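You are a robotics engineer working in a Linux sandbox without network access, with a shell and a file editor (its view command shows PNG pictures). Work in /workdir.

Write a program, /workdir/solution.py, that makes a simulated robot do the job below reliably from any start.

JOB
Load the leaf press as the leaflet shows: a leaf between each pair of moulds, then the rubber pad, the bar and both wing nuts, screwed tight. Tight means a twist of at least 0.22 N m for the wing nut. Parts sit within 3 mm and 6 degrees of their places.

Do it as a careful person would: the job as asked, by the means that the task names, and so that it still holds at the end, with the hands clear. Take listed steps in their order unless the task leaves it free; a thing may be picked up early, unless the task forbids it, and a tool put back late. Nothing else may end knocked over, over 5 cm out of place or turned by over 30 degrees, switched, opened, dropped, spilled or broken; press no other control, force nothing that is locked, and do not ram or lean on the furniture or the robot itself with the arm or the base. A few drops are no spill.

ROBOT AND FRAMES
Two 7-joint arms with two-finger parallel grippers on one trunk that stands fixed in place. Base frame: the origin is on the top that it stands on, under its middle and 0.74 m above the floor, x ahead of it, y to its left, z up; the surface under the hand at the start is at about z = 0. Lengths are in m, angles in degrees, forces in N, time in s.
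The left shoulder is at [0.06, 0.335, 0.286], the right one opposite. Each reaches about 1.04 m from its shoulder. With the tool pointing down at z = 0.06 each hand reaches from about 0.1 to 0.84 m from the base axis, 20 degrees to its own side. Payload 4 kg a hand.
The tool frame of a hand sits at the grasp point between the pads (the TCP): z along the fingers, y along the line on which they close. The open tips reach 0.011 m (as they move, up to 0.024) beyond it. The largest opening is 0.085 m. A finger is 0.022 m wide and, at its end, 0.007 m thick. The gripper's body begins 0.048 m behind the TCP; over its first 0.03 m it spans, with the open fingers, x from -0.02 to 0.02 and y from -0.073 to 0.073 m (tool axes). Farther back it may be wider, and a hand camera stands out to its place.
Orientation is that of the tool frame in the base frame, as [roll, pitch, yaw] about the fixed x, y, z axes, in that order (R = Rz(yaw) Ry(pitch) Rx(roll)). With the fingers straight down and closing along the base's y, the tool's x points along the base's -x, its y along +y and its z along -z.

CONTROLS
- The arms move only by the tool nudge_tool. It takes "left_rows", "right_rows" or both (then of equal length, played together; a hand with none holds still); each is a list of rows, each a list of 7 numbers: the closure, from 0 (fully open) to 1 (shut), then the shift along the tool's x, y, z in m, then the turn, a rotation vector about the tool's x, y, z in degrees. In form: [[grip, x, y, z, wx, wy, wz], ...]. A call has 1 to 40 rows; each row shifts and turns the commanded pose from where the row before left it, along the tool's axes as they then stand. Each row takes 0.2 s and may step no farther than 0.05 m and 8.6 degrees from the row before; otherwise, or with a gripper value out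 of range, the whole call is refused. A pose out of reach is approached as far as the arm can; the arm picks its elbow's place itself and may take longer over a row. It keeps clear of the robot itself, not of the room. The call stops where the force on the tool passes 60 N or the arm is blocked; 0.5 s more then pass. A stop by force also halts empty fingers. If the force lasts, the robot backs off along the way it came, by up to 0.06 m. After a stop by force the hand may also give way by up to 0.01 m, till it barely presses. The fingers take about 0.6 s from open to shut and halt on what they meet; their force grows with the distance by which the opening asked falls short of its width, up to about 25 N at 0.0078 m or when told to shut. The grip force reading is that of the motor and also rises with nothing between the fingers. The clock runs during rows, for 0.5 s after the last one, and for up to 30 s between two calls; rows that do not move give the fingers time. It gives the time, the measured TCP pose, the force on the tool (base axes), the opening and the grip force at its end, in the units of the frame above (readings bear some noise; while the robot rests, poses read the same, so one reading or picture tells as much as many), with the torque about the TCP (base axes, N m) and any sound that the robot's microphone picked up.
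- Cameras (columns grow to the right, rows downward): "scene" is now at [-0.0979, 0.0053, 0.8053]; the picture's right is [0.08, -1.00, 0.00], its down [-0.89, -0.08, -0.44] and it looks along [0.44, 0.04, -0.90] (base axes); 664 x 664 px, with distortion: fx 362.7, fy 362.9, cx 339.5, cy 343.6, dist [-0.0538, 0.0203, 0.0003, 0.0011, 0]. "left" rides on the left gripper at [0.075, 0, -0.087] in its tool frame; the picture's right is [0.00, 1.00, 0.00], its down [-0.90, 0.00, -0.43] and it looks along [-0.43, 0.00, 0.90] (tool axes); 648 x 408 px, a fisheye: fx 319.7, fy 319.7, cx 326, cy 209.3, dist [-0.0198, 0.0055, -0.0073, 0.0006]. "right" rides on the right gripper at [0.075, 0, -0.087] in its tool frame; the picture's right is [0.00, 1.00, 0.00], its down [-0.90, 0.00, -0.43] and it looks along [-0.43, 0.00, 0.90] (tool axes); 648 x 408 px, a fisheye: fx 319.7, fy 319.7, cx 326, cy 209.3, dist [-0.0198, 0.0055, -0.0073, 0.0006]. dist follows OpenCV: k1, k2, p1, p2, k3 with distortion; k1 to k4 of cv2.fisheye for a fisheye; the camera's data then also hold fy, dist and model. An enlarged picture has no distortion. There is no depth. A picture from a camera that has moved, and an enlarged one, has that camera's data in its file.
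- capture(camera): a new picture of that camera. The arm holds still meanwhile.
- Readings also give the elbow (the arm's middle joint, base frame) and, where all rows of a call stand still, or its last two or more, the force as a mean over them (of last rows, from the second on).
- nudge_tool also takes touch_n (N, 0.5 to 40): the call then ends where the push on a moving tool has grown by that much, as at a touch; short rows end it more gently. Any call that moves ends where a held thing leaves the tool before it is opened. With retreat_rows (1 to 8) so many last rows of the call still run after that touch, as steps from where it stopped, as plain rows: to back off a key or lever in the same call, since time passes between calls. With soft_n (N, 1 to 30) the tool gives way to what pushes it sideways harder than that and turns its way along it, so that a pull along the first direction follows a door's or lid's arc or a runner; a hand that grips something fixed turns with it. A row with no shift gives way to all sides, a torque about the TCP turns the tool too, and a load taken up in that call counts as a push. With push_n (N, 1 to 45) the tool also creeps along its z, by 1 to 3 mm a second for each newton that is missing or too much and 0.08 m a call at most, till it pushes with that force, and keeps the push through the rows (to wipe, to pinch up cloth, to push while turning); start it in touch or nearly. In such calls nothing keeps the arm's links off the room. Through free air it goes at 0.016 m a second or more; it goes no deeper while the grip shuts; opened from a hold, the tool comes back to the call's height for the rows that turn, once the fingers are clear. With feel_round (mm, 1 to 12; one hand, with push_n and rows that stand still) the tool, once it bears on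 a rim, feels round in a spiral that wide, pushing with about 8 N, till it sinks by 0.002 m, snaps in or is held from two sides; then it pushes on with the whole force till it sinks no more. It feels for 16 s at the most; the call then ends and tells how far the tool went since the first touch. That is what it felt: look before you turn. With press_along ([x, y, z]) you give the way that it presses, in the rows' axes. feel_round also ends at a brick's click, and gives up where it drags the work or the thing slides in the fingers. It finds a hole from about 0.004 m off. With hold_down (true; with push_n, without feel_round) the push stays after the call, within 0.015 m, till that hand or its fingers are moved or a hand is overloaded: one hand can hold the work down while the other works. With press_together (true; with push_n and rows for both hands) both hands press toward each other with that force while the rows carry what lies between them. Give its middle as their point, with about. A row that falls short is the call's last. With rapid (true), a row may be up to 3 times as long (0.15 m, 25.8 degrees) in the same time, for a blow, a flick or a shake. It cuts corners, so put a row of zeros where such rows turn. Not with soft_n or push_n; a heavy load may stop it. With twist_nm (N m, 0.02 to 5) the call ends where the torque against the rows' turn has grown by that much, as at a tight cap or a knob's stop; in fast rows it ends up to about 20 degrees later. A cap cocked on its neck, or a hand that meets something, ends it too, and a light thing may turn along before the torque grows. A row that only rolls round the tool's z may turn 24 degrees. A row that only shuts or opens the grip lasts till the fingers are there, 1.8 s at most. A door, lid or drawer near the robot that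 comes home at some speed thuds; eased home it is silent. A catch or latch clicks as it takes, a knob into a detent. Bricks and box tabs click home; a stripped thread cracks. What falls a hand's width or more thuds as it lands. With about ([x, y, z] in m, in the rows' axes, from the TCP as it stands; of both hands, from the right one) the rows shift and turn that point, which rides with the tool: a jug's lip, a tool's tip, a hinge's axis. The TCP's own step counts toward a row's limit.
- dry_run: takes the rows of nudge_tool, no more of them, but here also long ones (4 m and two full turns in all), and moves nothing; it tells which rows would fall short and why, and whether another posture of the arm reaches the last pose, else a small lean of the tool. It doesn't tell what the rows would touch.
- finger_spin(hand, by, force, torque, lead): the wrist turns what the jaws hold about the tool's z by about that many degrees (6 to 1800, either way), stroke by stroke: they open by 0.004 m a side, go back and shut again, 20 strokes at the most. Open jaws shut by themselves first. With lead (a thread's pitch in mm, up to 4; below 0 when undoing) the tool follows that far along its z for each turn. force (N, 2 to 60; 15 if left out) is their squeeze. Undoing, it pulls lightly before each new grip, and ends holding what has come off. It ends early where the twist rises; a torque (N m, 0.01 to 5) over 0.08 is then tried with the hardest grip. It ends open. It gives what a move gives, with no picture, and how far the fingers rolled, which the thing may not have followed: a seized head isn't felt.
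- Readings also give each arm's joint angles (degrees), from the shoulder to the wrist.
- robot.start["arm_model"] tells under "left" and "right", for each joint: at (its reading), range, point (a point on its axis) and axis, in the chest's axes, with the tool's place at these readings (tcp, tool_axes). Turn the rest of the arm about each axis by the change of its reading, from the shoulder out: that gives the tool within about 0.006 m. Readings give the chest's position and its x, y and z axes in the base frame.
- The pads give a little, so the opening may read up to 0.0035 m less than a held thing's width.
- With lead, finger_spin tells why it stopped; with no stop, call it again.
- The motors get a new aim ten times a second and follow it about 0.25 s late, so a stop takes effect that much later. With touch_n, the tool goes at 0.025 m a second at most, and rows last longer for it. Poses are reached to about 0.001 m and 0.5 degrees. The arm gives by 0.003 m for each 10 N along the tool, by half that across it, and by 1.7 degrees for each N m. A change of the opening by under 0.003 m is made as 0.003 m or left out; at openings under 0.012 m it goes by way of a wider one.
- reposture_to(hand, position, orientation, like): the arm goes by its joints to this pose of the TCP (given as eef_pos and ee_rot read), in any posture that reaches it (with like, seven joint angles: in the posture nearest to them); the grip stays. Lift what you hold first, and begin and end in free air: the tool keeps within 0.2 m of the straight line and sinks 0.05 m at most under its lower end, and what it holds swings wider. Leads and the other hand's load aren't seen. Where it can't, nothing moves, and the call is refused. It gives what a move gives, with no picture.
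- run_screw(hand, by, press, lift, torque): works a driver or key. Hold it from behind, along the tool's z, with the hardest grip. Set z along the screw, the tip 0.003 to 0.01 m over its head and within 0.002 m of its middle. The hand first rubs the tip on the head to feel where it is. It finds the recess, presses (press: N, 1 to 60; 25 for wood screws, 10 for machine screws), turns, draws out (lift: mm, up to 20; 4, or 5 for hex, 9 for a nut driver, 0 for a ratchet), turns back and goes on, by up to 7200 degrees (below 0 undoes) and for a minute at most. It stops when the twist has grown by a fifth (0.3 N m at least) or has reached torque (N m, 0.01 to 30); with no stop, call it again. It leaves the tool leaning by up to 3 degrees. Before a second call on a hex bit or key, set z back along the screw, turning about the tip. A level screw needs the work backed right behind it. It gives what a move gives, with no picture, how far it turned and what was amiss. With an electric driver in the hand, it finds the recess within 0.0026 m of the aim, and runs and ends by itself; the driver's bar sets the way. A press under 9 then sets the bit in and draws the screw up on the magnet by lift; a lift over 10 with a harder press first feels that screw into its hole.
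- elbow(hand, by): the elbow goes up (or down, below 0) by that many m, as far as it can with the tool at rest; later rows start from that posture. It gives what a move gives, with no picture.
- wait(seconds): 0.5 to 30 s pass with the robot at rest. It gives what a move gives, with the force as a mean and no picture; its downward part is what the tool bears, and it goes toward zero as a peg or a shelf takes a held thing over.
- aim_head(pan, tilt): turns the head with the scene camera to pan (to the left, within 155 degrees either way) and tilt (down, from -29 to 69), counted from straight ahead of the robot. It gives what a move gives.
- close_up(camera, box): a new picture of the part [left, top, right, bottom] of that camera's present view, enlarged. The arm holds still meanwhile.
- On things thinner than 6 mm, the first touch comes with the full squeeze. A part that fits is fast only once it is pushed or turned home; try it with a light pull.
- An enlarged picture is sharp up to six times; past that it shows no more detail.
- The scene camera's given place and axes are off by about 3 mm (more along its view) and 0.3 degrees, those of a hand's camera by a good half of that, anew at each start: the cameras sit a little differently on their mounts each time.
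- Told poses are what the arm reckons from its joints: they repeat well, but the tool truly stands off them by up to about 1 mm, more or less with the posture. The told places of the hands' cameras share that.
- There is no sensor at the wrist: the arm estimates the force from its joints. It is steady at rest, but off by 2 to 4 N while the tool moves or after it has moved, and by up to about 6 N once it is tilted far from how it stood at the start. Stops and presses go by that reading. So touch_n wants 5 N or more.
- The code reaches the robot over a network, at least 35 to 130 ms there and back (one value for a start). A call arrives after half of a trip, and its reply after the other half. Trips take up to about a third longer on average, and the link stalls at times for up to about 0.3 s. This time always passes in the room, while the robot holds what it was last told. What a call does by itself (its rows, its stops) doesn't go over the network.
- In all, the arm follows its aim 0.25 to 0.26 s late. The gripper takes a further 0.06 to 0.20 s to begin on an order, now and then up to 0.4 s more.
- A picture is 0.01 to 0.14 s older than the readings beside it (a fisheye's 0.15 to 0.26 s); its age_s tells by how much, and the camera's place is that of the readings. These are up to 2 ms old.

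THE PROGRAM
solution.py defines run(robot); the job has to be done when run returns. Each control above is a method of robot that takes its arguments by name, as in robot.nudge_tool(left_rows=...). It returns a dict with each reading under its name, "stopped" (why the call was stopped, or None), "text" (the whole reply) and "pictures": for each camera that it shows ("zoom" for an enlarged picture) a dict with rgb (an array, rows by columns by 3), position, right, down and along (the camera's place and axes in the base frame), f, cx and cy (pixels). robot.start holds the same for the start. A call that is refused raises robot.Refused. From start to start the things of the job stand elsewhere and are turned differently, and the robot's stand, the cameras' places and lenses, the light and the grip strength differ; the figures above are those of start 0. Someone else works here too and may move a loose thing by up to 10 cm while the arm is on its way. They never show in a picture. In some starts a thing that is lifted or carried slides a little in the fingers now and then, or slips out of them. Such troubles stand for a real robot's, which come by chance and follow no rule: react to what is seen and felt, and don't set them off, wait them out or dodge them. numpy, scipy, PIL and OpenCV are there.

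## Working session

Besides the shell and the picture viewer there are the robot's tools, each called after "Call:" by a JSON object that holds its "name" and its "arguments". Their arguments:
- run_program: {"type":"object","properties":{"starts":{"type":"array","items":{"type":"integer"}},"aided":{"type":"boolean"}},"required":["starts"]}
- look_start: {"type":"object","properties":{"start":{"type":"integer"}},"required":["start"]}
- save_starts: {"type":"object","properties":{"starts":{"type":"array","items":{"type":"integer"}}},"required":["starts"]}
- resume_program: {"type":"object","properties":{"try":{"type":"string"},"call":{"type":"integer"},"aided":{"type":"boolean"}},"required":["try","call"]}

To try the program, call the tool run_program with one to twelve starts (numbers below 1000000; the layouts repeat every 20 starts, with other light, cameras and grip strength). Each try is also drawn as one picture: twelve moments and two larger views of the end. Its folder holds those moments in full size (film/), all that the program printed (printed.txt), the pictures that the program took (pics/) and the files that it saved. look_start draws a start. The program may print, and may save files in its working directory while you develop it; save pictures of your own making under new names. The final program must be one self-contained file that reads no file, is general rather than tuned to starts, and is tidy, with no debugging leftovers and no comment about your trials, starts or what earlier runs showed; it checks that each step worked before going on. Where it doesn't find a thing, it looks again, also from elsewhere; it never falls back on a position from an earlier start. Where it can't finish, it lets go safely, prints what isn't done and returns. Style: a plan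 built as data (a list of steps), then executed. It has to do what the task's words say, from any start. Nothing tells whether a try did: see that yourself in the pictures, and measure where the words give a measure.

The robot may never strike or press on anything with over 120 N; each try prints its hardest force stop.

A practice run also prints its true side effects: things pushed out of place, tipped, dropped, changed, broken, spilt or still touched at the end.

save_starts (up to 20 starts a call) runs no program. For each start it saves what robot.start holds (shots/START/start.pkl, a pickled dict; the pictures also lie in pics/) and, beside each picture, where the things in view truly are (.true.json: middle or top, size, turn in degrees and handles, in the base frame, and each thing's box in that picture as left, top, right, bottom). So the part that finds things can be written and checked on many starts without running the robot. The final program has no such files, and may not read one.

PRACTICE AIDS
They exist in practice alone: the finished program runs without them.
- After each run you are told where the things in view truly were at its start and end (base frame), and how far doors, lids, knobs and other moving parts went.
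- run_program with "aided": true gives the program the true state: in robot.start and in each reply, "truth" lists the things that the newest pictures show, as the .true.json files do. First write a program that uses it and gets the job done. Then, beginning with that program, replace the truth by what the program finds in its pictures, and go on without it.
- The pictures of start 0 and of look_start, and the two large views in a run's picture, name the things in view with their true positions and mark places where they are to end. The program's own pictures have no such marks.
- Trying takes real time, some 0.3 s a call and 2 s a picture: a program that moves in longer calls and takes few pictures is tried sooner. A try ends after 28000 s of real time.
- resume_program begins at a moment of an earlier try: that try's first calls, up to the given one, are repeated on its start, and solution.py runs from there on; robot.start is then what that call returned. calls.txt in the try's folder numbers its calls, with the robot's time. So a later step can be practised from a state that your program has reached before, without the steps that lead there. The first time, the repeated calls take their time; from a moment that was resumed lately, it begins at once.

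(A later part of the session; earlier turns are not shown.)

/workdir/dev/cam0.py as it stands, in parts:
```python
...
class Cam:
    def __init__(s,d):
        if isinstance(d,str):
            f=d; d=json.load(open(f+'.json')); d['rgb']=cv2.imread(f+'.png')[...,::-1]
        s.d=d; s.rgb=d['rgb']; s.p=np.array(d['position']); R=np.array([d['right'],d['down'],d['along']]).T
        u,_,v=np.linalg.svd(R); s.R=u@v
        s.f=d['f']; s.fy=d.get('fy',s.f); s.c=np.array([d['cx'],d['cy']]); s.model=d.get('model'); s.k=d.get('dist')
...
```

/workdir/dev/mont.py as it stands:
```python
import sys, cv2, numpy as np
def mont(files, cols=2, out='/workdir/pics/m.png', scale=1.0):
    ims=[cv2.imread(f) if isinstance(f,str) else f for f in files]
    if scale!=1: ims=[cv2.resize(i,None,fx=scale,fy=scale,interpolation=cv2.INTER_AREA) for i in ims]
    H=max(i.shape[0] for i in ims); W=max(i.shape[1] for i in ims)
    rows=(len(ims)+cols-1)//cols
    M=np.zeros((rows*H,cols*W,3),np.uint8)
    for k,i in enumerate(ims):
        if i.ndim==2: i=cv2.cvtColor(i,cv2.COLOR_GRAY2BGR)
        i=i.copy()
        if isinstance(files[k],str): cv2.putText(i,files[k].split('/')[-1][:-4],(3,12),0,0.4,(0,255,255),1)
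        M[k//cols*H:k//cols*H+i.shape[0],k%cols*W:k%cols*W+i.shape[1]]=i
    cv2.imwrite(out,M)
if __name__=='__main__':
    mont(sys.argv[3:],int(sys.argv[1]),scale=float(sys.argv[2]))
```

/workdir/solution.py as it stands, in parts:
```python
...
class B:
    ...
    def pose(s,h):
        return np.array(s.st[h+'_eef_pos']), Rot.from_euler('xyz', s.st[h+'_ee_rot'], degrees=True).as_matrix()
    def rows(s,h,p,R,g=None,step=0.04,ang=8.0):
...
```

View /workdir/pics/m.png

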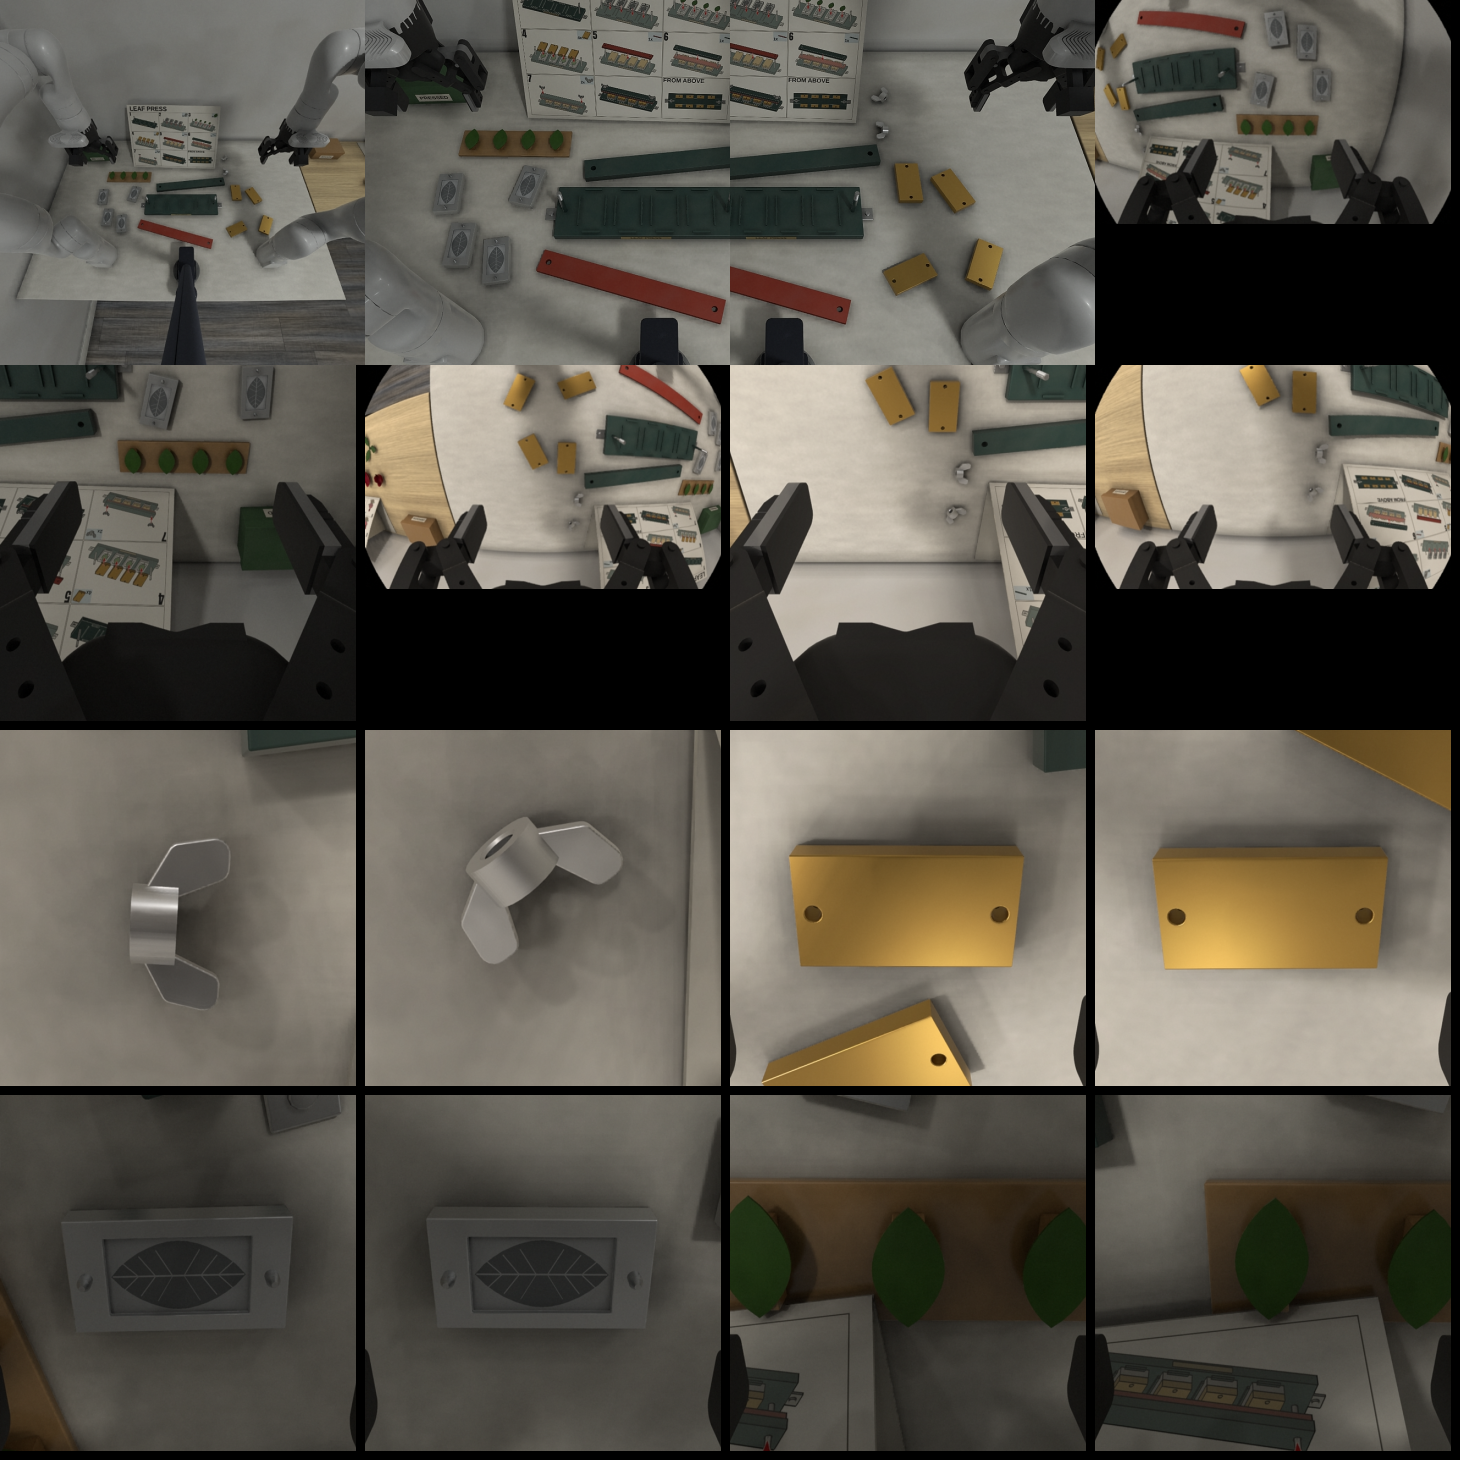

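```bash
cd /workdir
mkdir -p dev/src; cat > dev/src/a_geometry.py <<'EOF'
"""Load the leaf press: lower moulds, leaves, upper moulds, pad, bar and wing nuts.

Parts are found by fitting their edges to pictures. Grips are chosen against a model of
the bench and of the arms, and each step is checked by eye or by touch.
Lengths are in metres unless multiplied by MM; angles are in degrees.
"""
import itertools
from dataclasses import dataclass

import cv2
import numpy as np
from scipy.spatial.transform import Rotation

MM = 0.001


class Trouble(Exception):
    """A step did not go as it should."""


# ---------------------------------------------------------------- geometry

def pose(x=0.0, y=0.0, z=0.0, yaw=0.0, pitch=0.0, roll=0.0):
    out = np.eye(4)
    out[:3, :3] = Rotation.from_euler("xyz", [roll, pitch, yaw], degrees=True).as_matrix()
    out[:3, 3] = x, y, z
    return out


def moved(frame, points):
    return np.asarray(points) @ frame[:3, :3].T + frame[:3, 3]


def inverse(frame):
    return np.linalg.inv(frame)


def raised(frame, height):
    return pose(z=height) @ frame


def yaw_of(frame):
    return np.degrees(np.arctan2(frame[1, 0], frame[0, 0]))


def levelled(frame):
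    return pose(*frame[:3, 3], yaw=yaw_of(frame))


def tilt_of(frame):
    return np.degrees(np.arccos(np.clip(frame[2, 2], -1, 1)))


def turn_between(a, b):
    """Rotation vector from frame a to frame b, in the axes of a."""
    return Rotation.from_matrix(a[:3, :3].T @ b[:3, :3]).as_rotvec(degrees=True)


def gap_between(a, b):
    return np.linalg.norm(a[:2, 3] - b[:2, 3])


def wrapped(angle, period=360.0):
    return (angle + period / 2) % period - period / 2


def unit(vectors):
    return vectors / np.maximum(np.linalg.norm(vectors, axis=-1, keepdims=True), 1e-12)


def rectangle(length, width, x=0.0, y=0.0):
    return np.array([[-1, -1], [1, -1], [1, 1], [-1, 1]]) * [length / 2, width / 2] + [x, y]


def circle(radius, x=0.0, y=0.0, corners=32):
    angle = np.arange(corners) * 2 * np.pi / corners
    return radius * np.stack([np.cos(angle), np.sin(angle)], 1) + [x, y]


def lens(length, width, corners=16):
    """Outline of a leaf, pointed at both ends."""
    u = np.linspace(-1, 1, corners + 1)[:-1]
    side = np.stack([u * length / 2, -width / 2 * np.cos(u * np.pi / 2) ** 0.8], 1)
    return np.vstack([side, -side])


class Prism:
    """A convex solid: an anticlockwise outline (mm) between two heights (mm)."""

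    def __init__(self, outline, low, high, frame=None):
        frame = np.eye(4) if frame is None else frame
        count = len(outline)
        foot = moved(frame, np.c_[outline, np.full(count, low)] * MM)
        top = moved(frame, np.c_[outline, np.full(count, high)] * MM)
        up = np.tile(frame[:3, 2], (count, 1))
        sides = unit(np.cross(np.roll(top, -1, 0) - top, up))
        self.normals = np.vstack([sides, up[:1], -up[:1]])
        self.offsets = np.sum(self.normals * np.vstack([top, top[:1], foot[:1]]), 1)
        self.starts = np.vstack([top, foot, foot])
        self.ends = np.vstack([np.roll(top, -1, 0), np.roll(foot, -1, 0), top])
        self.faces = np.stack([np.vstack([sides] * 3),
                               np.vstack([up, -up, np.roll(sides, 1, 0)])], 1)

    def hides(self, points, eye):
        """Which points cannot be seen from the eye for this solid."""
        outside = points @ self.normals.T - self.offsets + 0.1 * MM
        rate = (eye - points) @ self.normals.T
        crossing = -outside / np.where(np.abs(rate) < 1e-12, 1e-12, rate)
        enters = np.where(rate < 0, crossing, 0.0).max(1)
        leaves = np.where(rate >= 0, crossing, 1.0).min(1)
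        return enters < leaves

    def distance(self, points):
        return (points @ self.normals.T - self.offsets).max(-1)


class Shape:
    """What a thing looks like: the edges of its solids and the curves on its faces.

    A mark is (outline in mm, height in mm, weight). Edges lower than `floor` (mm) are
    left out, because shadows blur them.
    """

    def __init__(self, solids=(), marks=(), spacing=1.5, floor=-np.inf, edge_weight=1.0):
        self.solids = list(solids)
        lines = [(a, b, faces, edge_weight) for solid in self.solids
                 for a, b, faces in zip(solid.starts, solid.ends, solid.faces)]
        for outline, height, weight in marks:
            ring = np.c_[outline, np.full(len(outline), height)] * MM
            lines += [(a, b, np.array([[0, 0, 1.0], [0, 0, -1.0]]), weight)
                      for a, b in zip(ring, np.roll(ring, -1, 0))]
        points, tangents, faces, weights = [], [], [], []
        for a, b, face_pair, weight in lines:
            length = np.linalg.norm(b - a) / (spacing * MM)
            count = max(1, round(length))
            for share in (np.arange(count) + 0.5) / count:
                points.append(a + share * (b - a))
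                tangents.append(unit(b - a))
                faces.append(face_pair)
                weights.append(weight * length / count)
        keep = (np.array(points)[:, 2] > floor * MM) & (np.array(weights) > 0)
        self.points, self.tangents, self.faces, self.weights = (
            np.array(v)[keep] for v in (points, tangents, faces, weights))
        bend = np.sum(self.faces[:, 0] * self.faces[:, 1], 1)
        self.crease, self.drawn = bend < 0.5, bend < -0.99

    def outline(self, frame, eye, hidden_by=()):
        """Visible edge points, tangents and weights, in the thing's own axes."""
        own_eye = moved(inverse(frame), eye)
        facing = np.einsum("nkj,nj->nk", self.faces, own_eye - self.points) > 0
        seen = np.where(self.crease, facing.any(1), facing[:, 0] != facing[:, 1])
        seen = np.where(self.drawn, facing[:, 0], seen)
        for solid in self.solids:
            seen &= self.drawn | ~solid.hides(self.points, own_eye)
        for place, solid in hidden_by:
            back = inverse(place)
            seen &= ~solid.hides(moved(back @ frame, self.points), moved(back, eye))
        return self.points[seen], self.tangents[seen], self.weights[seen]


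EOF
cat > dev/src/c_vision.py <<'EOF'
# ---------------------------------------------------------------- pictures

class View:
    """A picture with its camera. `correction` mends the camera's told mounting."""

    def __init__(self, picture, correction=None, hidden_by=()):
        self.picture, self.hidden_by = picture, list(hidden_by)
        self.rgb = np.asarray(picture["rgb"], np.float32)
        u, _, v = np.linalg.svd(np.array([picture[k] for k in ("right", "down", "along")]).T)
        self.frame = pose(*picture["position"])
        self.frame[:3, :3] = u @ v
        if correction is not None:
            self.frame = self.frame @ correction
        self.eye = self.frame[:3, 3]
        self.smooth = cv2.GaussianBlur(self.rgb, (0, 0), 0.8)

    def project(self, points):
        return project(self.picture, moved(inverse(self.frame), points))

    def shows(self, pixels, margin=3):
        height, width = self.rgb.shape[:2]
        return np.all((pixels >= margin) & (pixels < [width - margin, height - margin]), -1)

    def at(self, pixels):
        pixels = pixels.astype(np.float32)
        return cv2.remap(self.smooth, pixels[..., 0], pixels[..., 1], cv2.INTER_CUBIC,
                         borderMode=cv2.BORDER_REPLICATE)

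    def visible(self, points):
        seen = self.shows(self.project(points))
        for place, solid in self.hidden_by:
            back = inverse(place)
            seen &= ~solid.hides(moved(back, points), moved(back, self.eye))
        return seen

    def colour(self, points):
        return np.median(self.at(self.project(points)[None])[0], 0)


def project(lens_data, points):
    """Pixels of points given in a camera's axes."""
    flat = points[..., :2] / np.maximum(points[..., 2:], 1e-3)
    k = lens_data.get("dist")
    if k is not None and lens_data.get("model") == "fisheye":
        angle = np.arctan2(np.linalg.norm(points[..., :2], axis=-1, keepdims=True), points[..., 2:])
        angle = np.minimum(angle, 1.4)
        flat = unit(points[..., :2]) * angle * np.polyval([*k[::-1], 1], angle ** 2)
    elif k is not None:
        x, y = flat[..., 0], flat[..., 1]
        r2 = x * x + y * y
        gain = np.polyval([k[4], k[1], k[0], 1], np.minimum(r2, 3.0))
        flat = np.stack([x * gain + 2 * k[2] * x * y + k[3] * (r2 + 2 * x * x),
                         y * gain + 2 * k[3] * x * y + k[2] * (r2 + 2 * y * y)], -1)
    focal = [lens_data["f"], lens_data.get("fy", lens_data["f"])]
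    return flat * focal + [lens_data["cx"], lens_data["cy"]]


class Chart:
    """A view redrawn as seen from straight above, true for things at one height."""

    def __init__(self, view, centre, half, step):
        self.view, self.step, self.centre = view, step, np.asarray(centre, float)
        counts = np.round(np.broadcast_to(half, 2) / step).astype(int)
        self.corner = self.centre - [*(counts * step), 0]
        grid = np.mgrid[:2 * counts[0] + 1, :2 * counts[1] + 1].transpose(1, 2, 0)
        self.points = self.corner + np.dstack([grid * step, np.zeros(grid.shape[:2])])
        self.rgb = np.maximum(view.at(view.project(self.points)), 0)
        seen = view.visible(self.points.reshape(-1, 3)).reshape(grid.shape[:2])
        self.seen = cv2.erode(seen.astype(np.uint8), np.ones((5, 5))) > 0
        level = np.median(self.rgb[self.seen]) if self.seen.any() else 100.0
        tone = cv2.GaussianBlur(np.log(self.rgb + 0.3 * level), (0, 0), 0.8)
        dx, dy = cv2.Sobel(tone, -1, 0, 1), cv2.Sobel(tone, -1, 1, 0)
        edges = np.dstack([(dx * dx - dy * dy).sum(2), 2 * (dx * dy).sum(2)])
        size = np.linalg.norm(edges, axis=2)
        grain = np.median(size[self.seen]) if self.seen.any() else 1.0
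        self.edges = (edges * (self.seen / (size + 12 * grain + 1e-4))[..., None]).astype(np.float32)

    def match(self, shape, frames, count=1, apart=0.02):
        """Best places (score, frame) for a shape, tried in each of these attitudes."""
        best = np.full(self.seen.shape, -1.0, np.float32)
        which = np.zeros(self.seen.shape, int)
        eye, height = self.view.eye, self.centre[2]

        def on_chart(points):
            return (eye + (points - eye) * (height - eye[2]) / (points[:, 2:] - eye[2]))[:, :2]

        for index, attitude in enumerate(frames):
            frame = pose(*self.centre[:2]) @ attitude
            points, tangents, weights = shape.outline(frame, eye)
            spots = on_chart(moved(frame, points))
            along = on_chart(moved(frame, points + tangents * MM)) - spots
            weights = weights * np.linalg.norm(along, axis=1)
            angle = 2 * np.arctan2(along[:, 1], along[:, 0])
            cells = np.round((spots - self.centre[:2]) / self.step).astype(int)
            reach = np.abs(cells).max(0)
            kernel = np.zeros((*(2 * reach + 1), 2), np.float32)
            np.add.at(kernel, tuple((cells + reach).T),
                      -np.c_[np.cos(angle), np.sin(angle)] * (weights / weights.sum())[:, None])
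            score = sum(cv2.filter2D(self.edges[..., k], -1, kernel[..., k],
                                     borderType=cv2.BORDER_CONSTANT) for k in (0, 1))
            which[score > best] = index
            best = np.maximum(best, score)
        found = []
        for _ in range(count):
            row, column = np.unravel_index(best.argmax(), best.shape)
            found.append((float(best[row, column]),
                          pose(*self.points[row, column, :2]) @ frames[which[row, column]]))
            cv2.circle(best, (int(column), int(row)), int(apart / self.step), -1.0, -1)
        return found


def edge_offsets(view, points, tangents, reach):
    """How far the picture's edges lie off these edge points, across them, in pixels."""
    pixels = view.project(points)
    along = view.project(points + tangents * 0.1 * MM) - pixels
    scale = view.picture["f"] / np.linalg.norm(points - view.eye, axis=1).mean()
    foreshortening = np.linalg.norm(along, axis=1) / (0.1 * MM * scale)
    along = unit(along)
    across = along[:, ::-1] * [1, -1]
    reach = max(reach * scale, 1.5)
    steps = np.arange(-np.ceil(reach) - 2, np.ceil(reach) + 2.25, 0.5)
    lines = pixels[:, None] + steps[None, :, None] * across[:, None]
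    profile = sum(view.at(lines + k * along[:, None]) for k in (-2, -1, 0, 1, 2)) / 5
    slope = np.linalg.norm(profile[:, 2:] - profile[:, :-2], axis=2)
    steps = steps[1:-1]
    peaks = np.zeros_like(slope)
    middle = slope[:, 1:-1]
    peaks[:, 1:-1] = middle * (middle >= slope[:, :-2]) * (middle > slope[:, 2:])
    pick = (peaks * np.exp(-(steps / reach) ** 2)).argmax(1).clip(1, len(steps) - 2)
    rows = np.arange(len(pick))
    before, peak, after = (slope[rows, pick + k] for k in (-1, 0, 1))
    offsets = steps[pick] + 0.25 * ((after - before) / np.maximum(2 * peak - before - after, 1e-6)).clip(-1, 1)
    clarity = peaks[rows, pick] ** 2 / (peaks[rows, pick] ** 2 + (0.02 * profile.mean((1, 2)) + 1.5) ** 2)
    return pixels, across, offsets, clarity, np.minimum(foreshortening, 1) * view.shows(pixels), scale


FLAT, LEVEL, FREE = (0, 1, 5), (0, 1, 2, 5), (0, 1, 2, 3, 4, 5)


def nudged(frame, change):
    """The frame shifted and turned (radians) about its origin, along the base axes."""
    out = frame.copy()
    out[:3, :3] = Rotation.from_rotvec(change[3:]).as_matrix() @ frame[:3, :3]
    out[:3, 3] += change[:3]
    return out


def fit(shape, frame, views, freedom=LEVEL, reach=2 * MM, stiffness=0.02):
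    """Move a shape until its edges lie on the pictures' edges.

    Returns the frame and the share of its visible edges that the pictures bear out.
    """
    prior = stiffness * np.array([1e6, 1e6, 1e6, 1e3, 1e3, 1e3])[list(freedom)]
    total, support = np.zeros(len(freedom)), 0.0
    for width in np.geomspace(reach, 0.35 * MM, 8):
        rows, errors, weights, agree, whole = [], [], [], 0.0, 1e-9
        for view in views:
            points, tangents, weight = shape.outline(frame, view.eye, view.hidden_by)
            if len(points) < 8:
                continue
            pixels, across, offsets, clarity, shown, scale = edge_offsets(
                view, moved(frame, points), tangents @ frame[:3, :3].T, width)
            shifts = [view.project(moved(nudged(frame, 1e-5 * np.eye(6)[k]), points)) - pixels
                      for k in freedom]
            rows.append(np.einsum("knj,nj->nk", shifts, across) / 1e-5)
            errors.append(offsets)
            spread = max(0.5 * width * scale, 0.7)
            weights.append(weight * shown * clarity / (1 + (offsets / spread) ** 2))
            agree += np.sum(weight * shown * clarity * (np.abs(offsets) < max(0.4 * MM * scale, 1.2)))
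            whole += np.sum(weight * shown)
        if whole < 5:
            return frame, 0.0
        rows, errors, weights = np.vstack(rows), np.hstack(errors), np.hstack(weights)
        step = np.linalg.solve(rows.T @ (rows * weights[:, None]) + np.diag(prior),
                               rows.T @ (weights * errors) - prior * total)
        total += step
        frame, support = nudged(frame, np.eye(6)[:, freedom] @ step), agree / whole
    return frame, support


EOF
cat > dev/dbg.py <<'EOF'
import sys,pickle,glob,json,time
sys.path.insert(0,'/workdir/dev')
from mont import mont
for _f in sorted(glob.glob('/workdir/dev/src/*.py')): exec(compile(open(_f).read(),_f,'exec'))
np.set_printoptions(precision=2,suppress=True,linewidth=170)
STARTS=[0,1,2,3,5,7,9,10,15,17,18,19]
def data(s): return pickle.load(open(f'/workdir/runs/005_start{s}/data.pkl','rb'))
def start(s): return pickle.load(open(f'/workdir/shots/{s}/start.pkl','rb'))
def loadpic(f):
    f=f.replace('.png','').replace('.json',''); d=json.load(open(f+'.json')); d['rgb']=np.ascontiguousarray(cv2.imread(f+'.png')[...,::-1]); return d
def tool(st,h):
    r=st[h+'_ee_rot']; return pose(*st[h+'_eef_pos'],yaw=r[2],pitch=r[1],roll=r[0])
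def draw(view,items,scale=1,gamma=True):
    im=view.rgb[...,::-1]
    if gamma: im=255*(im/255)**(np.log(0.55)/np.log(np.clip(np.median(im)/255,0.05,0.9)))
    im=cv2.resize(np.ascontiguousarray(im).astype(np.uint8),None,fx=scale,fy=scale,interpolation=cv2.INTER_CUBIC)
    for shape,frame in items:
        p,t,w=shape.outline(frame,view.eye,view.hidden_by)
        if len(p)==0: continue
        for u in (view.project(moved(frame,p))+0.5)*scale-0.5:
            x,y=int(round(u[0])),int(round(u[1]))
            if 0<=x<im.shape[1] and 0<=y<im.shape[0]: im[y,x]=(255,0,255) 
    return im
def fmt(F): return '[%.1f %.1f %.1f | %.1f t%.1f]'%(*(F[:3,3]*1000),yaw_of(F),tilt_of(F))
EOF
cat > /tmp/a.py <<'EOF'
exec(open('/workdir/dev/dbg.py').read())
ims=[]
for s in (0,9):
    for l in data(s)['log']:
        if l['tag']=='fingers' and l['hand']=='right':
            v=View(l['pic']); T=tool(l['st'],l['hand'])
            F=Shape([Prism(rectangle(22,7,0,sg*46.15),-26.5,11) for sg in(1,-1)],spacing=1)
            ims.append(draw(v,[(F,T)],2)[300:900]); print(fmt(inverse(T)@v.frame), l['pic']['f'], l['pic']['cx'], l['pic']['cy'])
            print((inverse(T)@v.frame)[:3,:3].round(4).tolist())
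mont(ims,1)
EOF
python3 /tmp/a.py
```

```text
[75.3 0.6 -86.2 | 90.0 t25.5] 501.5 323.8 138.9
[[0.0008, -0.9028, -0.4301], [1.0, 0.0008, -0.0], [0.0004, -0.4301, 0.9028]]
[75.6 -1.0 -86.1 | 90.0 t25.5] 501.5 323.8 138.9
[[0.0006, -0.9027, -0.4303], [1.0, 0.0004, 0.0004], [-0.0002, -0.4303, 0.9027]]
```

View /workdir/pics/m.png

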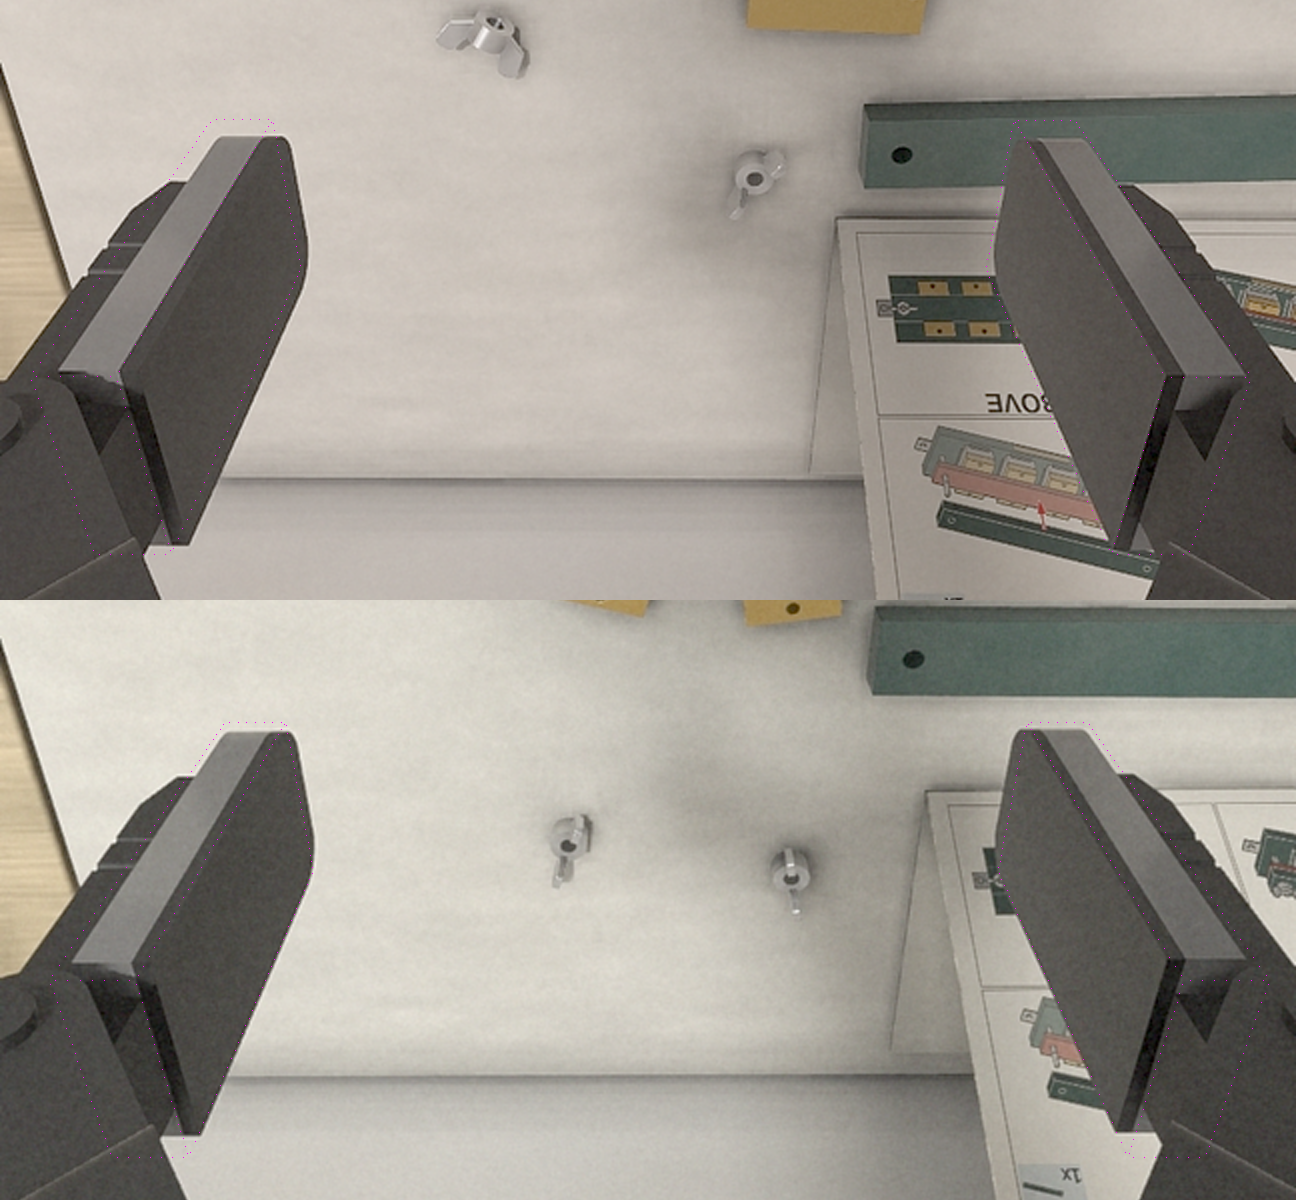

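```bash
cd /workdir; cat >> dev/dbg.py <<'EOF'
def tune(make, P, free, items, iters=5, width=0.8*MM, verbose=True):
    """items: list of [views, frame, freedom]; refine shape params (dict, mm) jointly"""
    P=dict(P)
    for it in range(iters):
        S=make(**P); D=[]
        for k in free:
            for e in (0.002,-0.002):
                S2=make(**{**P,k:P[k]+e})
                if len(S2.points)==len(S.points): break
            D.append((S2.points-S.points)/e)
        A=np.eye(len(free))*1e-3; b=np.zeros(len(free)); ss=n=0
        for item in items:
            views,F,fr=item
            F,sup=fit(S,F,views,fr,reach=width*1.5); item[1]=F
            Js,Ks,E,W=[],[],[],[]
            for v in views:
                p,t,w=S.outline(F,v.eye,v.hidden_by)
                from scipy.spatial import cKDTree
                idx=cKDTree(np.c_[S.points,S.tangents*1e-3]).query(np.c_[p,t*1e-3])[1]
                px,ac,off,cl,sh,sc=edge_offsets(v,moved(F,p),t@F[:3,:3].T,width)
                Js.append(np.einsum('knj,nj->nk',[v.project(moved(nudged(F,1e-5*np.eye(6)[k]),p))-px for k in fr],ac)/1e-5)
                Ks.append(np.einsum('knj,nj->nk',[v.project(moved(F,p+0.01*d[idx]))-px for d in D],ac)/0.01)
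                E.append(off); W.append(w*sh*cl/(1+(off/max(0.5*width*sc,0.7))**2))
            J,K,E,W=np.vstack(Js),np.vstack(Ks),np.hstack(E),np.sqrt(np.hstack(W))
            J=J*W[:,None];K=K*W[:,None];E=E*W
            Kp=K-J@np.linalg.lstsq(J,K,rcond=None)[0]
            A+=Kp.T@Kp; b+=Kp.T@E; ss+=E@E; n+=W@W
        st=np.linalg.solve(A,b)
        for k,d in zip(free,st): P[k]+=float(np.clip(d,-1,1))
        if verbose and it in (0,iters-1): print('rms px %.3f'%np.sqrt(ss/n),{k:round(P[k],2) for k in free})
    return P
EOF
cat > /tmp/a.py <<'EOF'
exec(open('/workdir/dev/dbg.py').read())
def pads(half=11,tip=11,r=4,gap=42.65,rub=1.2,thick=7.5,length=37.5):
    a=np.radians(np.linspace(0,90,6))
    arc=np.c_[half-r+r*np.cos(a),tip-r+r*np.sin(a)]
    o=np.vstack([[[-half,tip-length],[half,tip-length]],arc,arc[::-1]*[-1,1]])
    so=[]
    for s in (1,-1):
        for lo,hi in ((gap,gap+rub),(gap+rub,gap+thick)):
            so.append(Prism(o,*sorted((s*lo,s*hi)),pose(roll=90)))
    return Shape(so,spacing=1,floor=-22)
P=dict(half=11,tip=11,r=4,gap=42.65,rub=1.2,thick=7.5)
items=[];Ts=[]
for s in STARTS:
    for l in data(s)['log']:
        if l['tag']=='fingers':
            v=View(l['pic']); T=tool(l['st'],l['hand'])
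            F,sup=fit(pads(**P),T,[v],(0,1,2),reach=4*MM,stiffness=0.001)
            items.append([[v],F,(0,1,2)]); Ts.append((T,s,l['hand'],sup,l['st'][l['hand']+'_opening']))
P=tune(pads,P,['half','r','rub','thick'],items)
R=[]
for (vs,F,_),(T,s,h,sup,op) in zip(items,Ts):
    F,sup2=fit(pads(**P),F,vs,(0,1,2))
    F6,sup6=fit(pads(**P),F,vs,FREE)
    d=(inverse(T)@F)[:3,3]*1000; cam=(inverse(F)@vs[0].frame)[:3,3]*1000; R.append([*d,*cam,*turn_between(T,F6)])
    print(s,h,op,'%.2f %.2f %.2f'%(sup,sup2,sup6),d,'told',(inverse(T)@vs[0].frame)[:3,3]*1000,'cam',cam,turn_between(T,F6))
print(np.mean(R,0),np.std(R,0))
mont([draw(items[k][0][0],[(pads(**P),items[k][1])],2)[380:900] for k in (0,)],1)
EOF
python3 /tmp/a.py
```

```text
rms px 1.069 {'half': 11.0, 'r': 4.86, 'rub': 1.5, 'thick': 7.14}
rms px 0.294 {'half': 10.96, 'r': 4.87, 'rub': 1.56, 'thick': 6.63}
0 left 0.0853 0.81 0.94 0.94 [-0.78 -0.34  1.98] told [ 75.8  -0.1 -87.5] cam [ 76.58   0.24 -89.48] [0.08 0.24 0.16]
0 right 0.0853 0.79 0.95 0.95 [-0.95  0.86  1.34] told [ 75.3   0.6 -86.2] cam [ 76.25  -0.26 -87.54] [-0.12 -0.06  0.09]
1 left 0.0852 0.82 0.95 0.96 [ 2.61  0.26 -2.57] told [ 75.45   0.83 -87.27] cam [ 72.85   0.57 -84.7 ] [ 0.15 -0.02 -0.08]
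1 right 0.0852 0.82 0.95 0.96 [-1.81 -0.5   1.93] told [ 73.7  -0.1 -85.8] cam [ 75.51   0.4  -87.73] [ 0.06  0.08 -0.07]
2 left 0.0852 0.80 0.95 0.95 [-0.46 -1.76  0.53] told [ 75.   -1.1 -87.5] cam [ 75.46   0.66 -88.03] [ 0.02 -0.05  0.03]
2 right 0.0852 0.74 0.89 0.88 [0.77 0.3  0.1 ] told [ 75.95  -0.45 -85.83] cam [ 75.18  -0.75 -85.93] [ 0.01 -0.04 -0.02]
3 left 0.0853 0.78 0.95 0.95 [-0.43 -1.44 -1.77] told [ 75.8  -0.4 -87.3] cam [ 76.23   1.04 -85.53] [-0.13 -0.13  0.07]
3 right 0.0853 0.73 0.88 0.88 [1.65 0.28 1.98] told [ 75.6    0.63 -86.3 ] cam [ 73.95   0.35 -88.28] [0.19 0.17 0.08]
5 left 0.0852 0.80 0.93 0.93 [ 0.48 -1.43  0.67] told [ 75.4   -0.87 -87.2 ] cam [ 74.92   0.56 -87.87] [0.12 0.01 0.19]
5 right 0.0852 0.84 0.95 0.95 [ 1.64 -0.77  3.45] told [ 76.1    0.13 -86.  ] cam [ 74.46   0.91 -89.45] [0.01 0.14 0.14]
7 left 0.0851 0.80 0.95 0.95 [0.48 0.27 0.92] told [ 74.15   0.08 -87.43] cam [ 73.67  -0.2  -88.35] [-0.09  0.12  0.19]
7 right 0.0851 0.80 0.95 0.95 [-2.73 -0.73  2.45] told [ 74.9   -0.57 -85.9 ] cam [ 77.63   0.16 -88.35] [0.04 0.15 0.09]
9 left 0.0851 0.78 0.93 0.93 [-1.85  0.55 -0.95] told [ 74.6   -0.67 -87.2 ] cam [ 76.45  -1.22 -86.25] [ 0.17 -0.06 -0.07]
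9 right 0.0851 0.80 0.96 0.95 [-0.43 -0.01  2.5 ] told [ 75.6   -0.96 -86.1 ] cam [ 76.03  -0.95 -88.6 ] [ 0.19  0.07 -0.11]
10 left 0.0853 0.70 0.91 0.92 [-0.19  1.05  0.54] told [ 74.1   -0.05 -87.5 ] cam [ 74.29  -1.09 -88.04] [ 0.21  0.15 -0.31]
10 right 0.0853 0.81 0.96 0.96 [-0.99 -0.44  4.15] told [ 75.3   -1.07 -85.6 ] cam [ 76.29  -0.63 -89.75] [ 0.08  0.2  -0.03]
15 left 0.0851 0.81 0.95 0.95 [1.17 1.09 0.18] told [ 74.15  -0.14 -87.43] cam [ 72.97  -1.23 -87.61] [ 0.16 -0.07 -0.03]
15 right 0.0851 0.80 0.93 0.93 [-0.04 -1.64  0.52] told [ 74.55  -1.17 -86.03] cam [ 74.59   0.47 -86.55] [0.05 0.2  0.1 ]
17 left 0.0851 0.74 0.91 0.91 [-0.11 -1.05  0.07] told [ 74.15  -0.6  -87.53] cam [ 74.26   0.45 -87.6 ] [-0.17  0.04  0.18]
17 right 0.0851 0.82 0.96 0.96 [ 0.62 -1.53  2.19] told [ 75.8   -1.07 -85.9 ] cam [ 75.18   0.47 -88.09] [-0.11 -0.06 -0.03]
18 left 0.0852 0.81 0.94 0.94 [ 0.05  0.15 -2.08] told [ 75.8   -0.05 -87.5 ] cam [ 75.75  -0.2  -85.42] [-0.05 -0.04 -0.01]
18 right 0.0852 0.78 0.90 0.90 [ 1.33 -0.07  1.1 ] told [ 75.3    0.73 -86.2 ] cam [ 73.97   0.8  -87.3 ] [ 0.03 -0.06  0.09]
19 left 0.0851 0.78 0.94 0.94 [ 0.61 -1.9  -1.26] told [ 75.15  -1.3  -87.43] cam [ 74.54   0.6  -86.17] [-0.07 -0.06  0.25]
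19 right 0.0851 0.78 0.94 0.94 [ 0.58 -0.34  2.43] told [ 76.3  -0.5 -85.6] cam [ 75.72  -0.16 -88.03] [-0.15 -0.02  0.07]
[  0.05  -0.38   0.85  75.11   0.04 -87.53   0.03   0.04   0.04] [1.2  0.89 1.68 1.17 0.68 1.29 0.12 0.11 0.12]
```

```bash
cd /workdir; cat > /tmp/a.py <<'EOF'
exec(open('/workdir/dev/dbg.py').read())
for s in (0,9):
    for l in data(s)['log']:
        if l['hand']!='scene':
            v=View(l['pic']); T=tool(l['st'],l['hand']); C=inverse(T)@v.frame
            print(s,l['hand'],l['tag'][:6],C[:3,3]*1000,'base',(v.eye-moved(T,[0.075,0,-0.087]))*1000,turn_between(pose(pitch=-25.47)@pose(yaw=90),C), l['st'][l['hand']+'_eef_pos'],round(yaw_of(T)))
EOF
python3 /tmp/a.py
```

```text
0 left survey [ 75.8  -0.1 -87.5] base [-0.8 -0.1  0.5] [ 0.03 -0.04 -0.04] [0.2898, 0.2883, 0.3292] -180
0 left finger [ 75.8  -0.1 -87.5] base [-0.8 -0.1  0.5] [ 0.03 -0.04 -0.04] [0.2898, 0.2883, 0.3292] -180
0 right survey [ 75.3   0.6 -86.2] base [-0.3  0.6 -0.8] [-0.   -0.   -0.05] [0.2892, -0.2823, 0.33] -180
0 right finger [ 75.3   0.6 -86.2] base [-0.3  0.6 -0.8] [-0.   -0.   -0.05] [0.2892, -0.2823, 0.33] -180
0 right survey [ 75.05   0.8  -85.77] base [-0.05  0.8  -1.23] [-0.02 -0.02 -0.  ] [0.4503, -0.2822, 0.2502] -180
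0 right nut [ 75.2   0.6 -85.8] base [-0.2  0.6 -1.2] [-0.   -0.04 -0.05] [0.5665, -0.2302, 0.0908] -180
0 right nut [ 75.6   0.7 -85.9] base [-0.6  0.7 -1.1] [ 0.03 -0.05 -0.06] [0.4908, -0.3581, 0.0888] -180
0 right upper  [ 75.26   0.6  -86.26] base [-0.24  0.6  -0.74] [ 0.05 -0.04 -0.09] [0.4106, -0.197, 0.0853] 178
0 right upper  [ 75.73  -0.52 -86.13] base [-0.45  0.78 -0.87] [-0.07  0.04 -0.06] [0.3552, -0.2974, 0.0844] 84
0 left lower  [ 76.03  -0.12 -87.6 ] base [-1.02 -0.17  0.6 ] [ 0.02 -0.02 -0.03] [0.4092, 0.2444, 0.085] -177
0 left lower  [ 74.9    0.59 -87.23] base [-0.6   0.05  0.23] [ 0.15  0.08 -0.01] [0.3478, 0.3877, 0.0851] -85
0 left leaf b [ 75.91   0.12 -87.34] base [-0.91  0.11  0.34] [ 0.02 -0.   -0.09] [0.4887, 0.272, 0.0863] -179
0 left leaf b [ 75.98   0.02 -87.51] base [-0.97 -0.    0.51] [-0.05 -0.09 -0.05] [0.4891, 0.2143, 0.0839] -179
9 left survey [ 74.6   -0.67 -87.2 ] base [ 0.4  -0.67  0.2 ] [-0.01 -0.05 -0.  ] [0.2899, 0.2831, 0.3303] -180
9 left finger [ 74.6   -0.67 -87.2 ] base [ 0.4  -0.67  0.2 ] [-0.01 -0.04 -0.  ] [0.2899, 0.2831, 0.3303] -180
9 right survey [ 75.6   -0.96 -86.1 ] base [-0.6  -0.96 -0.9 ] [-0.02  0.02 -0.03] [0.2893, -0.2868, 0.3294] 180
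9 right finger [ 75.6   -0.96 -86.1 ] base [-0.6  -0.96 -0.9 ] [-0.02  0.02 -0.03] [0.2893, -0.2868, 0.3294] 180
9 right survey [ 76.    -0.26 -85.94] base [-1.   -0.26 -1.06] [-0.1  -0.   -0.03] [0.45, -0.2872, 0.2498] 180
9 right nut [ 75.61  -0.52 -86.24] base [-0.61 -0.53 -0.76] [-0.1  -0.11  0.02] [0.6332, -0.2104, 0.0903] -180
9 right nut [ 75.3   -1.15 -85.93] base [-0.29 -1.15 -1.07] [ 0.03 -0.15  0.01] [0.6101, -0.3284, 0.0913] -180
9 right upper  [ 74.71  -0.51 -86.17] base [-0.47 -0.35 -0.83] [-0.07  0.05 -0.09] [0.3902, -0.2264, 0.0837] 98
9 right upper  [ 74.16  -0.67 -86.03] base [-0.86 -0.63 -0.97] [-0.04  0.02 -0.09] [0.3828, -0.2996, 0.0846] 75
9 left lower  [ 75.64  -0.58 -87.43] base [ 0.37 -0.78  0.43] [ 0.05 -0.01 -0.01] [0.3722, 0.2671, 0.0903] -107
9 left lower  [ 75.51  -0.3  -87.56] base [ 0.27 -0.53  0.56] [ 0.09 -0.07  0.08] [0.3817, 0.3463, 0.089] -93
9 left leaf b [ 74.65  -0.58 -87.33] base [ 0.35 -0.58  0.33] [-0.01 -0.03 -0.06] [0.4829, 0.257, 0.0851] 180
9 left leaf b [ 74.61  -0.57 -87.94] base [ 0.4  -0.57  0.94] [ 0.03 -0.13 -0.03] [0.4832, 0.1998, 0.0841] 180
```

```bash
cd /workdir; python3 - <<'EOF'
p='dev/src/c_vision.py'; s=open(p).read()
old=s[s.index('class View:'):s.index('        self.eye = self.frame[:3, 3]')]
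new='''class View:
    """A picture with its camera, standing at `frame` or else where the robot says."""

    def __init__(self, picture, frame=None, hidden_by=()):
        self.picture, self.frame, self.hidden_by = picture, frame, list(hidden_by)
        self.rgb = np.asarray(picture["rgb"], np.float32)
        if frame is None:
            u, _, v = np.linalg.svd(np.array([picture[k] for k in ("right", "down", "along")]).T)
            self.frame = pose(*picture["position"])
            self.frame[:3, :3] = u @ v
'''
s=s.replace(old,new); open(p,'w').write(s)
EOF
cat > dev/src/b_parts.py <<'EOF'
# ---------------------------------------------------------------- the things on the bench

MOUNT = pose(0.075, 0, -0.087, pitch=-25.47) @ pose(yaw=90)


def finger_pads():
    """The open finger pads in the tool's axes; they calibrate the hand's camera."""
    angle = np.radians(np.linspace(0, 90, 6))
    arc = np.c_[6.1 + 4.87 * np.cos(angle), 6.6 + 4.87 * np.sin(angle)]
    outline = np.vstack([[[-10.97, -26], [10.97, -26]], arc, arc[::-1] * [-1, 1]])
    layers = [(42.6, 44.16), (44.16, 49.23), (-44.16, -42.6), (-49.23, -44.16)]
    return Shape([Prism(outline, *layer, pose(roll=90)) for layer in layers], spacing=1, floor=-22)


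PADS = finger_pads()


EOF
cat >> dev/dbg.py <<'EOF'
def hand_views(s, tags):
    D=data(s); M={}
    for l in D['log']:
        if l['tag']=='fingers':
            T=tool(l['st'],l['hand']); F,sup=fit(PADS,T,[View(l['pic'],T@MOUNT)],(0,1,2),reach=5*MM,stiffness=0.001)
            F,sup=fit(PADS,F,[View(l['pic'],T@MOUNT)],(0,1,2)); assert sup>0.8,(s,sup)
            M[l['hand']]=inverse(F)@T@MOUNT
    out=[]
    for l in D['log']:
        if l['tag'] in tags:
            if l['hand']=='scene': out.append((View(l['pic']),None,l))
            else:
                T=tool(l['st'],l['hand']); out.append((View(l['pic'],T@M[l['hand']]),T,l))
    return out,D['truth']
def nearest(truth,name,p):
    return min((t for t in truth if t['name']==name),key=lambda t:np.hypot(*(np.array(t['centre'][:2])-p[:2])))
EOF
cat > /tmp/a.py <<'EOF'
exec(open('/workdir/dev/dbg.py').read())
def lens2(L,W,e,n=16):
    u=np.linspace(-1,1,n+1)[:-1]
    side=np.stack([u*L/2,-W/2*(1-np.abs(u)**e)],1); return np.vstack([side,-side])
def upper(L=80,W=44,H=12,r=3.2,d=33): return Shape([Prism(rectangle(L,W),0,H)],[(circle(r,s*d),H,3) for s in(1,-1)],spacing=1,floor=11)
def lower(L=80,W=44,H=14,pl=52,pw=30.5,ll=48,lw=27,e=2,z=12.5): return Shape([Prism(rectangle(L,W),0,H)],[(rectangle(pl,pw),H,0.5),(lens2(ll,lw,e),z,2)],spacing=1,floor=13.9-2)
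def leaf(ll=49,lw=27,e=2): return Shape([Prism(lens2(ll,lw,e),0,1)],spacing=1)
ims=[]
for name,mk,P,free,z in (('upper mould',upper,dict(L=80,W=44,r=3.2,d=33),['W','r','d'],0),('lower mould',lower,dict(L=80,W=44,pl=52,pw=30.5,ll=48,lw=27,e=2,z=12.5),['W','pl','pw','ll','lw','e'],0),('leaf blank',leaf,dict(ll=49,lw=27,e=2),['ll','e'],0.018)):
    items=[];tr=[]
    for s in STARTS:
        vs,truth=hand_views(s,[name])
        for v,T,l in vs:
            t=nearest(truth,name,T[:3,3]); F=pose(*t['centre'][:2],z,t['yaw']+90)
            F,sup=fit(mk(**P),F,[v],LEVEL,reach=3*MM); items.append([[v],F,LEVEL]); tr.append((t,s))
    P=tune(mk,P,free,items)
    R=[]
    for (vs,F,_),(t,s) in zip(items,tr):
        F,sup=fit(mk(**P),F,vs); R.append([*((F[:2,3]-t['centre'][:2])*1000),F[2,3]*1000,wrapped(yaw_of(F)-t['yaw']-90,180),sup])
    R=np.array(R); print(name,'median',np.median(R,0),'std',R.std(0),'minsup',R[:,4].min()); print(R[:,2])
    ims.append(draw(items[0][0][0],[(mk(**P),items[0][1])],2)[350:950,100:1200])
mont(ims,1)
EOF
python3 /tmp/a.py
```

```text
rms px 1.106 {'W': 43.76, 'r': 3.23, 'd': 33.51}
rms px 0.646 {'W': 43.19, 'r': 3.28, 'd': 33.56}
upper mould median [-0.09 -0.06 -0.99 -0.18  0.97] std [0.51 0.39 0.33 0.31 0.02] minsup 0.9221076423518569
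[-0.39 -0.76 -0.66 -0.43 -1.42 -1.3  -1.21 -1.15 -0.81 -1.07 -0.71 -0.84 -0.99 -1.06 -1.39 -0.7  -0.12 -1.05 -1.2  -0.64 -0.99 -1.38 -1.17 -0.97]
rms px 1.009 {'W': 43.89, 'pl': 52.3, 'pw': 30.64, 'll': 49.0, 'lw': 27.05, 'e': 2.05}
rms px 0.528 {'W': 43.87, 'pl': 52.65, 'pw': 30.66, 'll': 49.76, 'lw': 27.04, 'e': 2.06}
lower mould median [-0.    0.28 -1.18 -0.07  0.96] std [0.62 0.5  0.48 0.33 0.02] minsup 0.8763108636842135
[-1.11 -2.01 -2.18 -1.15 -1.03 -1.45 -0.71 -0.69 -1.13 -1.64 -0.89 -0.9  -1.11 -1.37 -1.43 -1.21 -0.42 -0.35 -0.51 -1.26 -1.48 -1.83 -1.85 -1.41]
rms px 0.677 {'ll': 49.92, 'e': 2.06}
rms px 0.522 {'ll': 50.0, 'e': 2.06}
leaf blank median [ 0.56  0.01 16.91 -0.33  0.95] std [0.76 0.53 0.55 0.62 0.01] minsup 0.9084284975563134
[17.2  15.97 16.76 17.48 16.79 16.53 18.07 17.86 16.92 16.59 16.9  17.41 17.26 17.31 16.27 16.44 17.95 17.76 16.91 16.72 17.   16.72 16.19 16.8 ]
```

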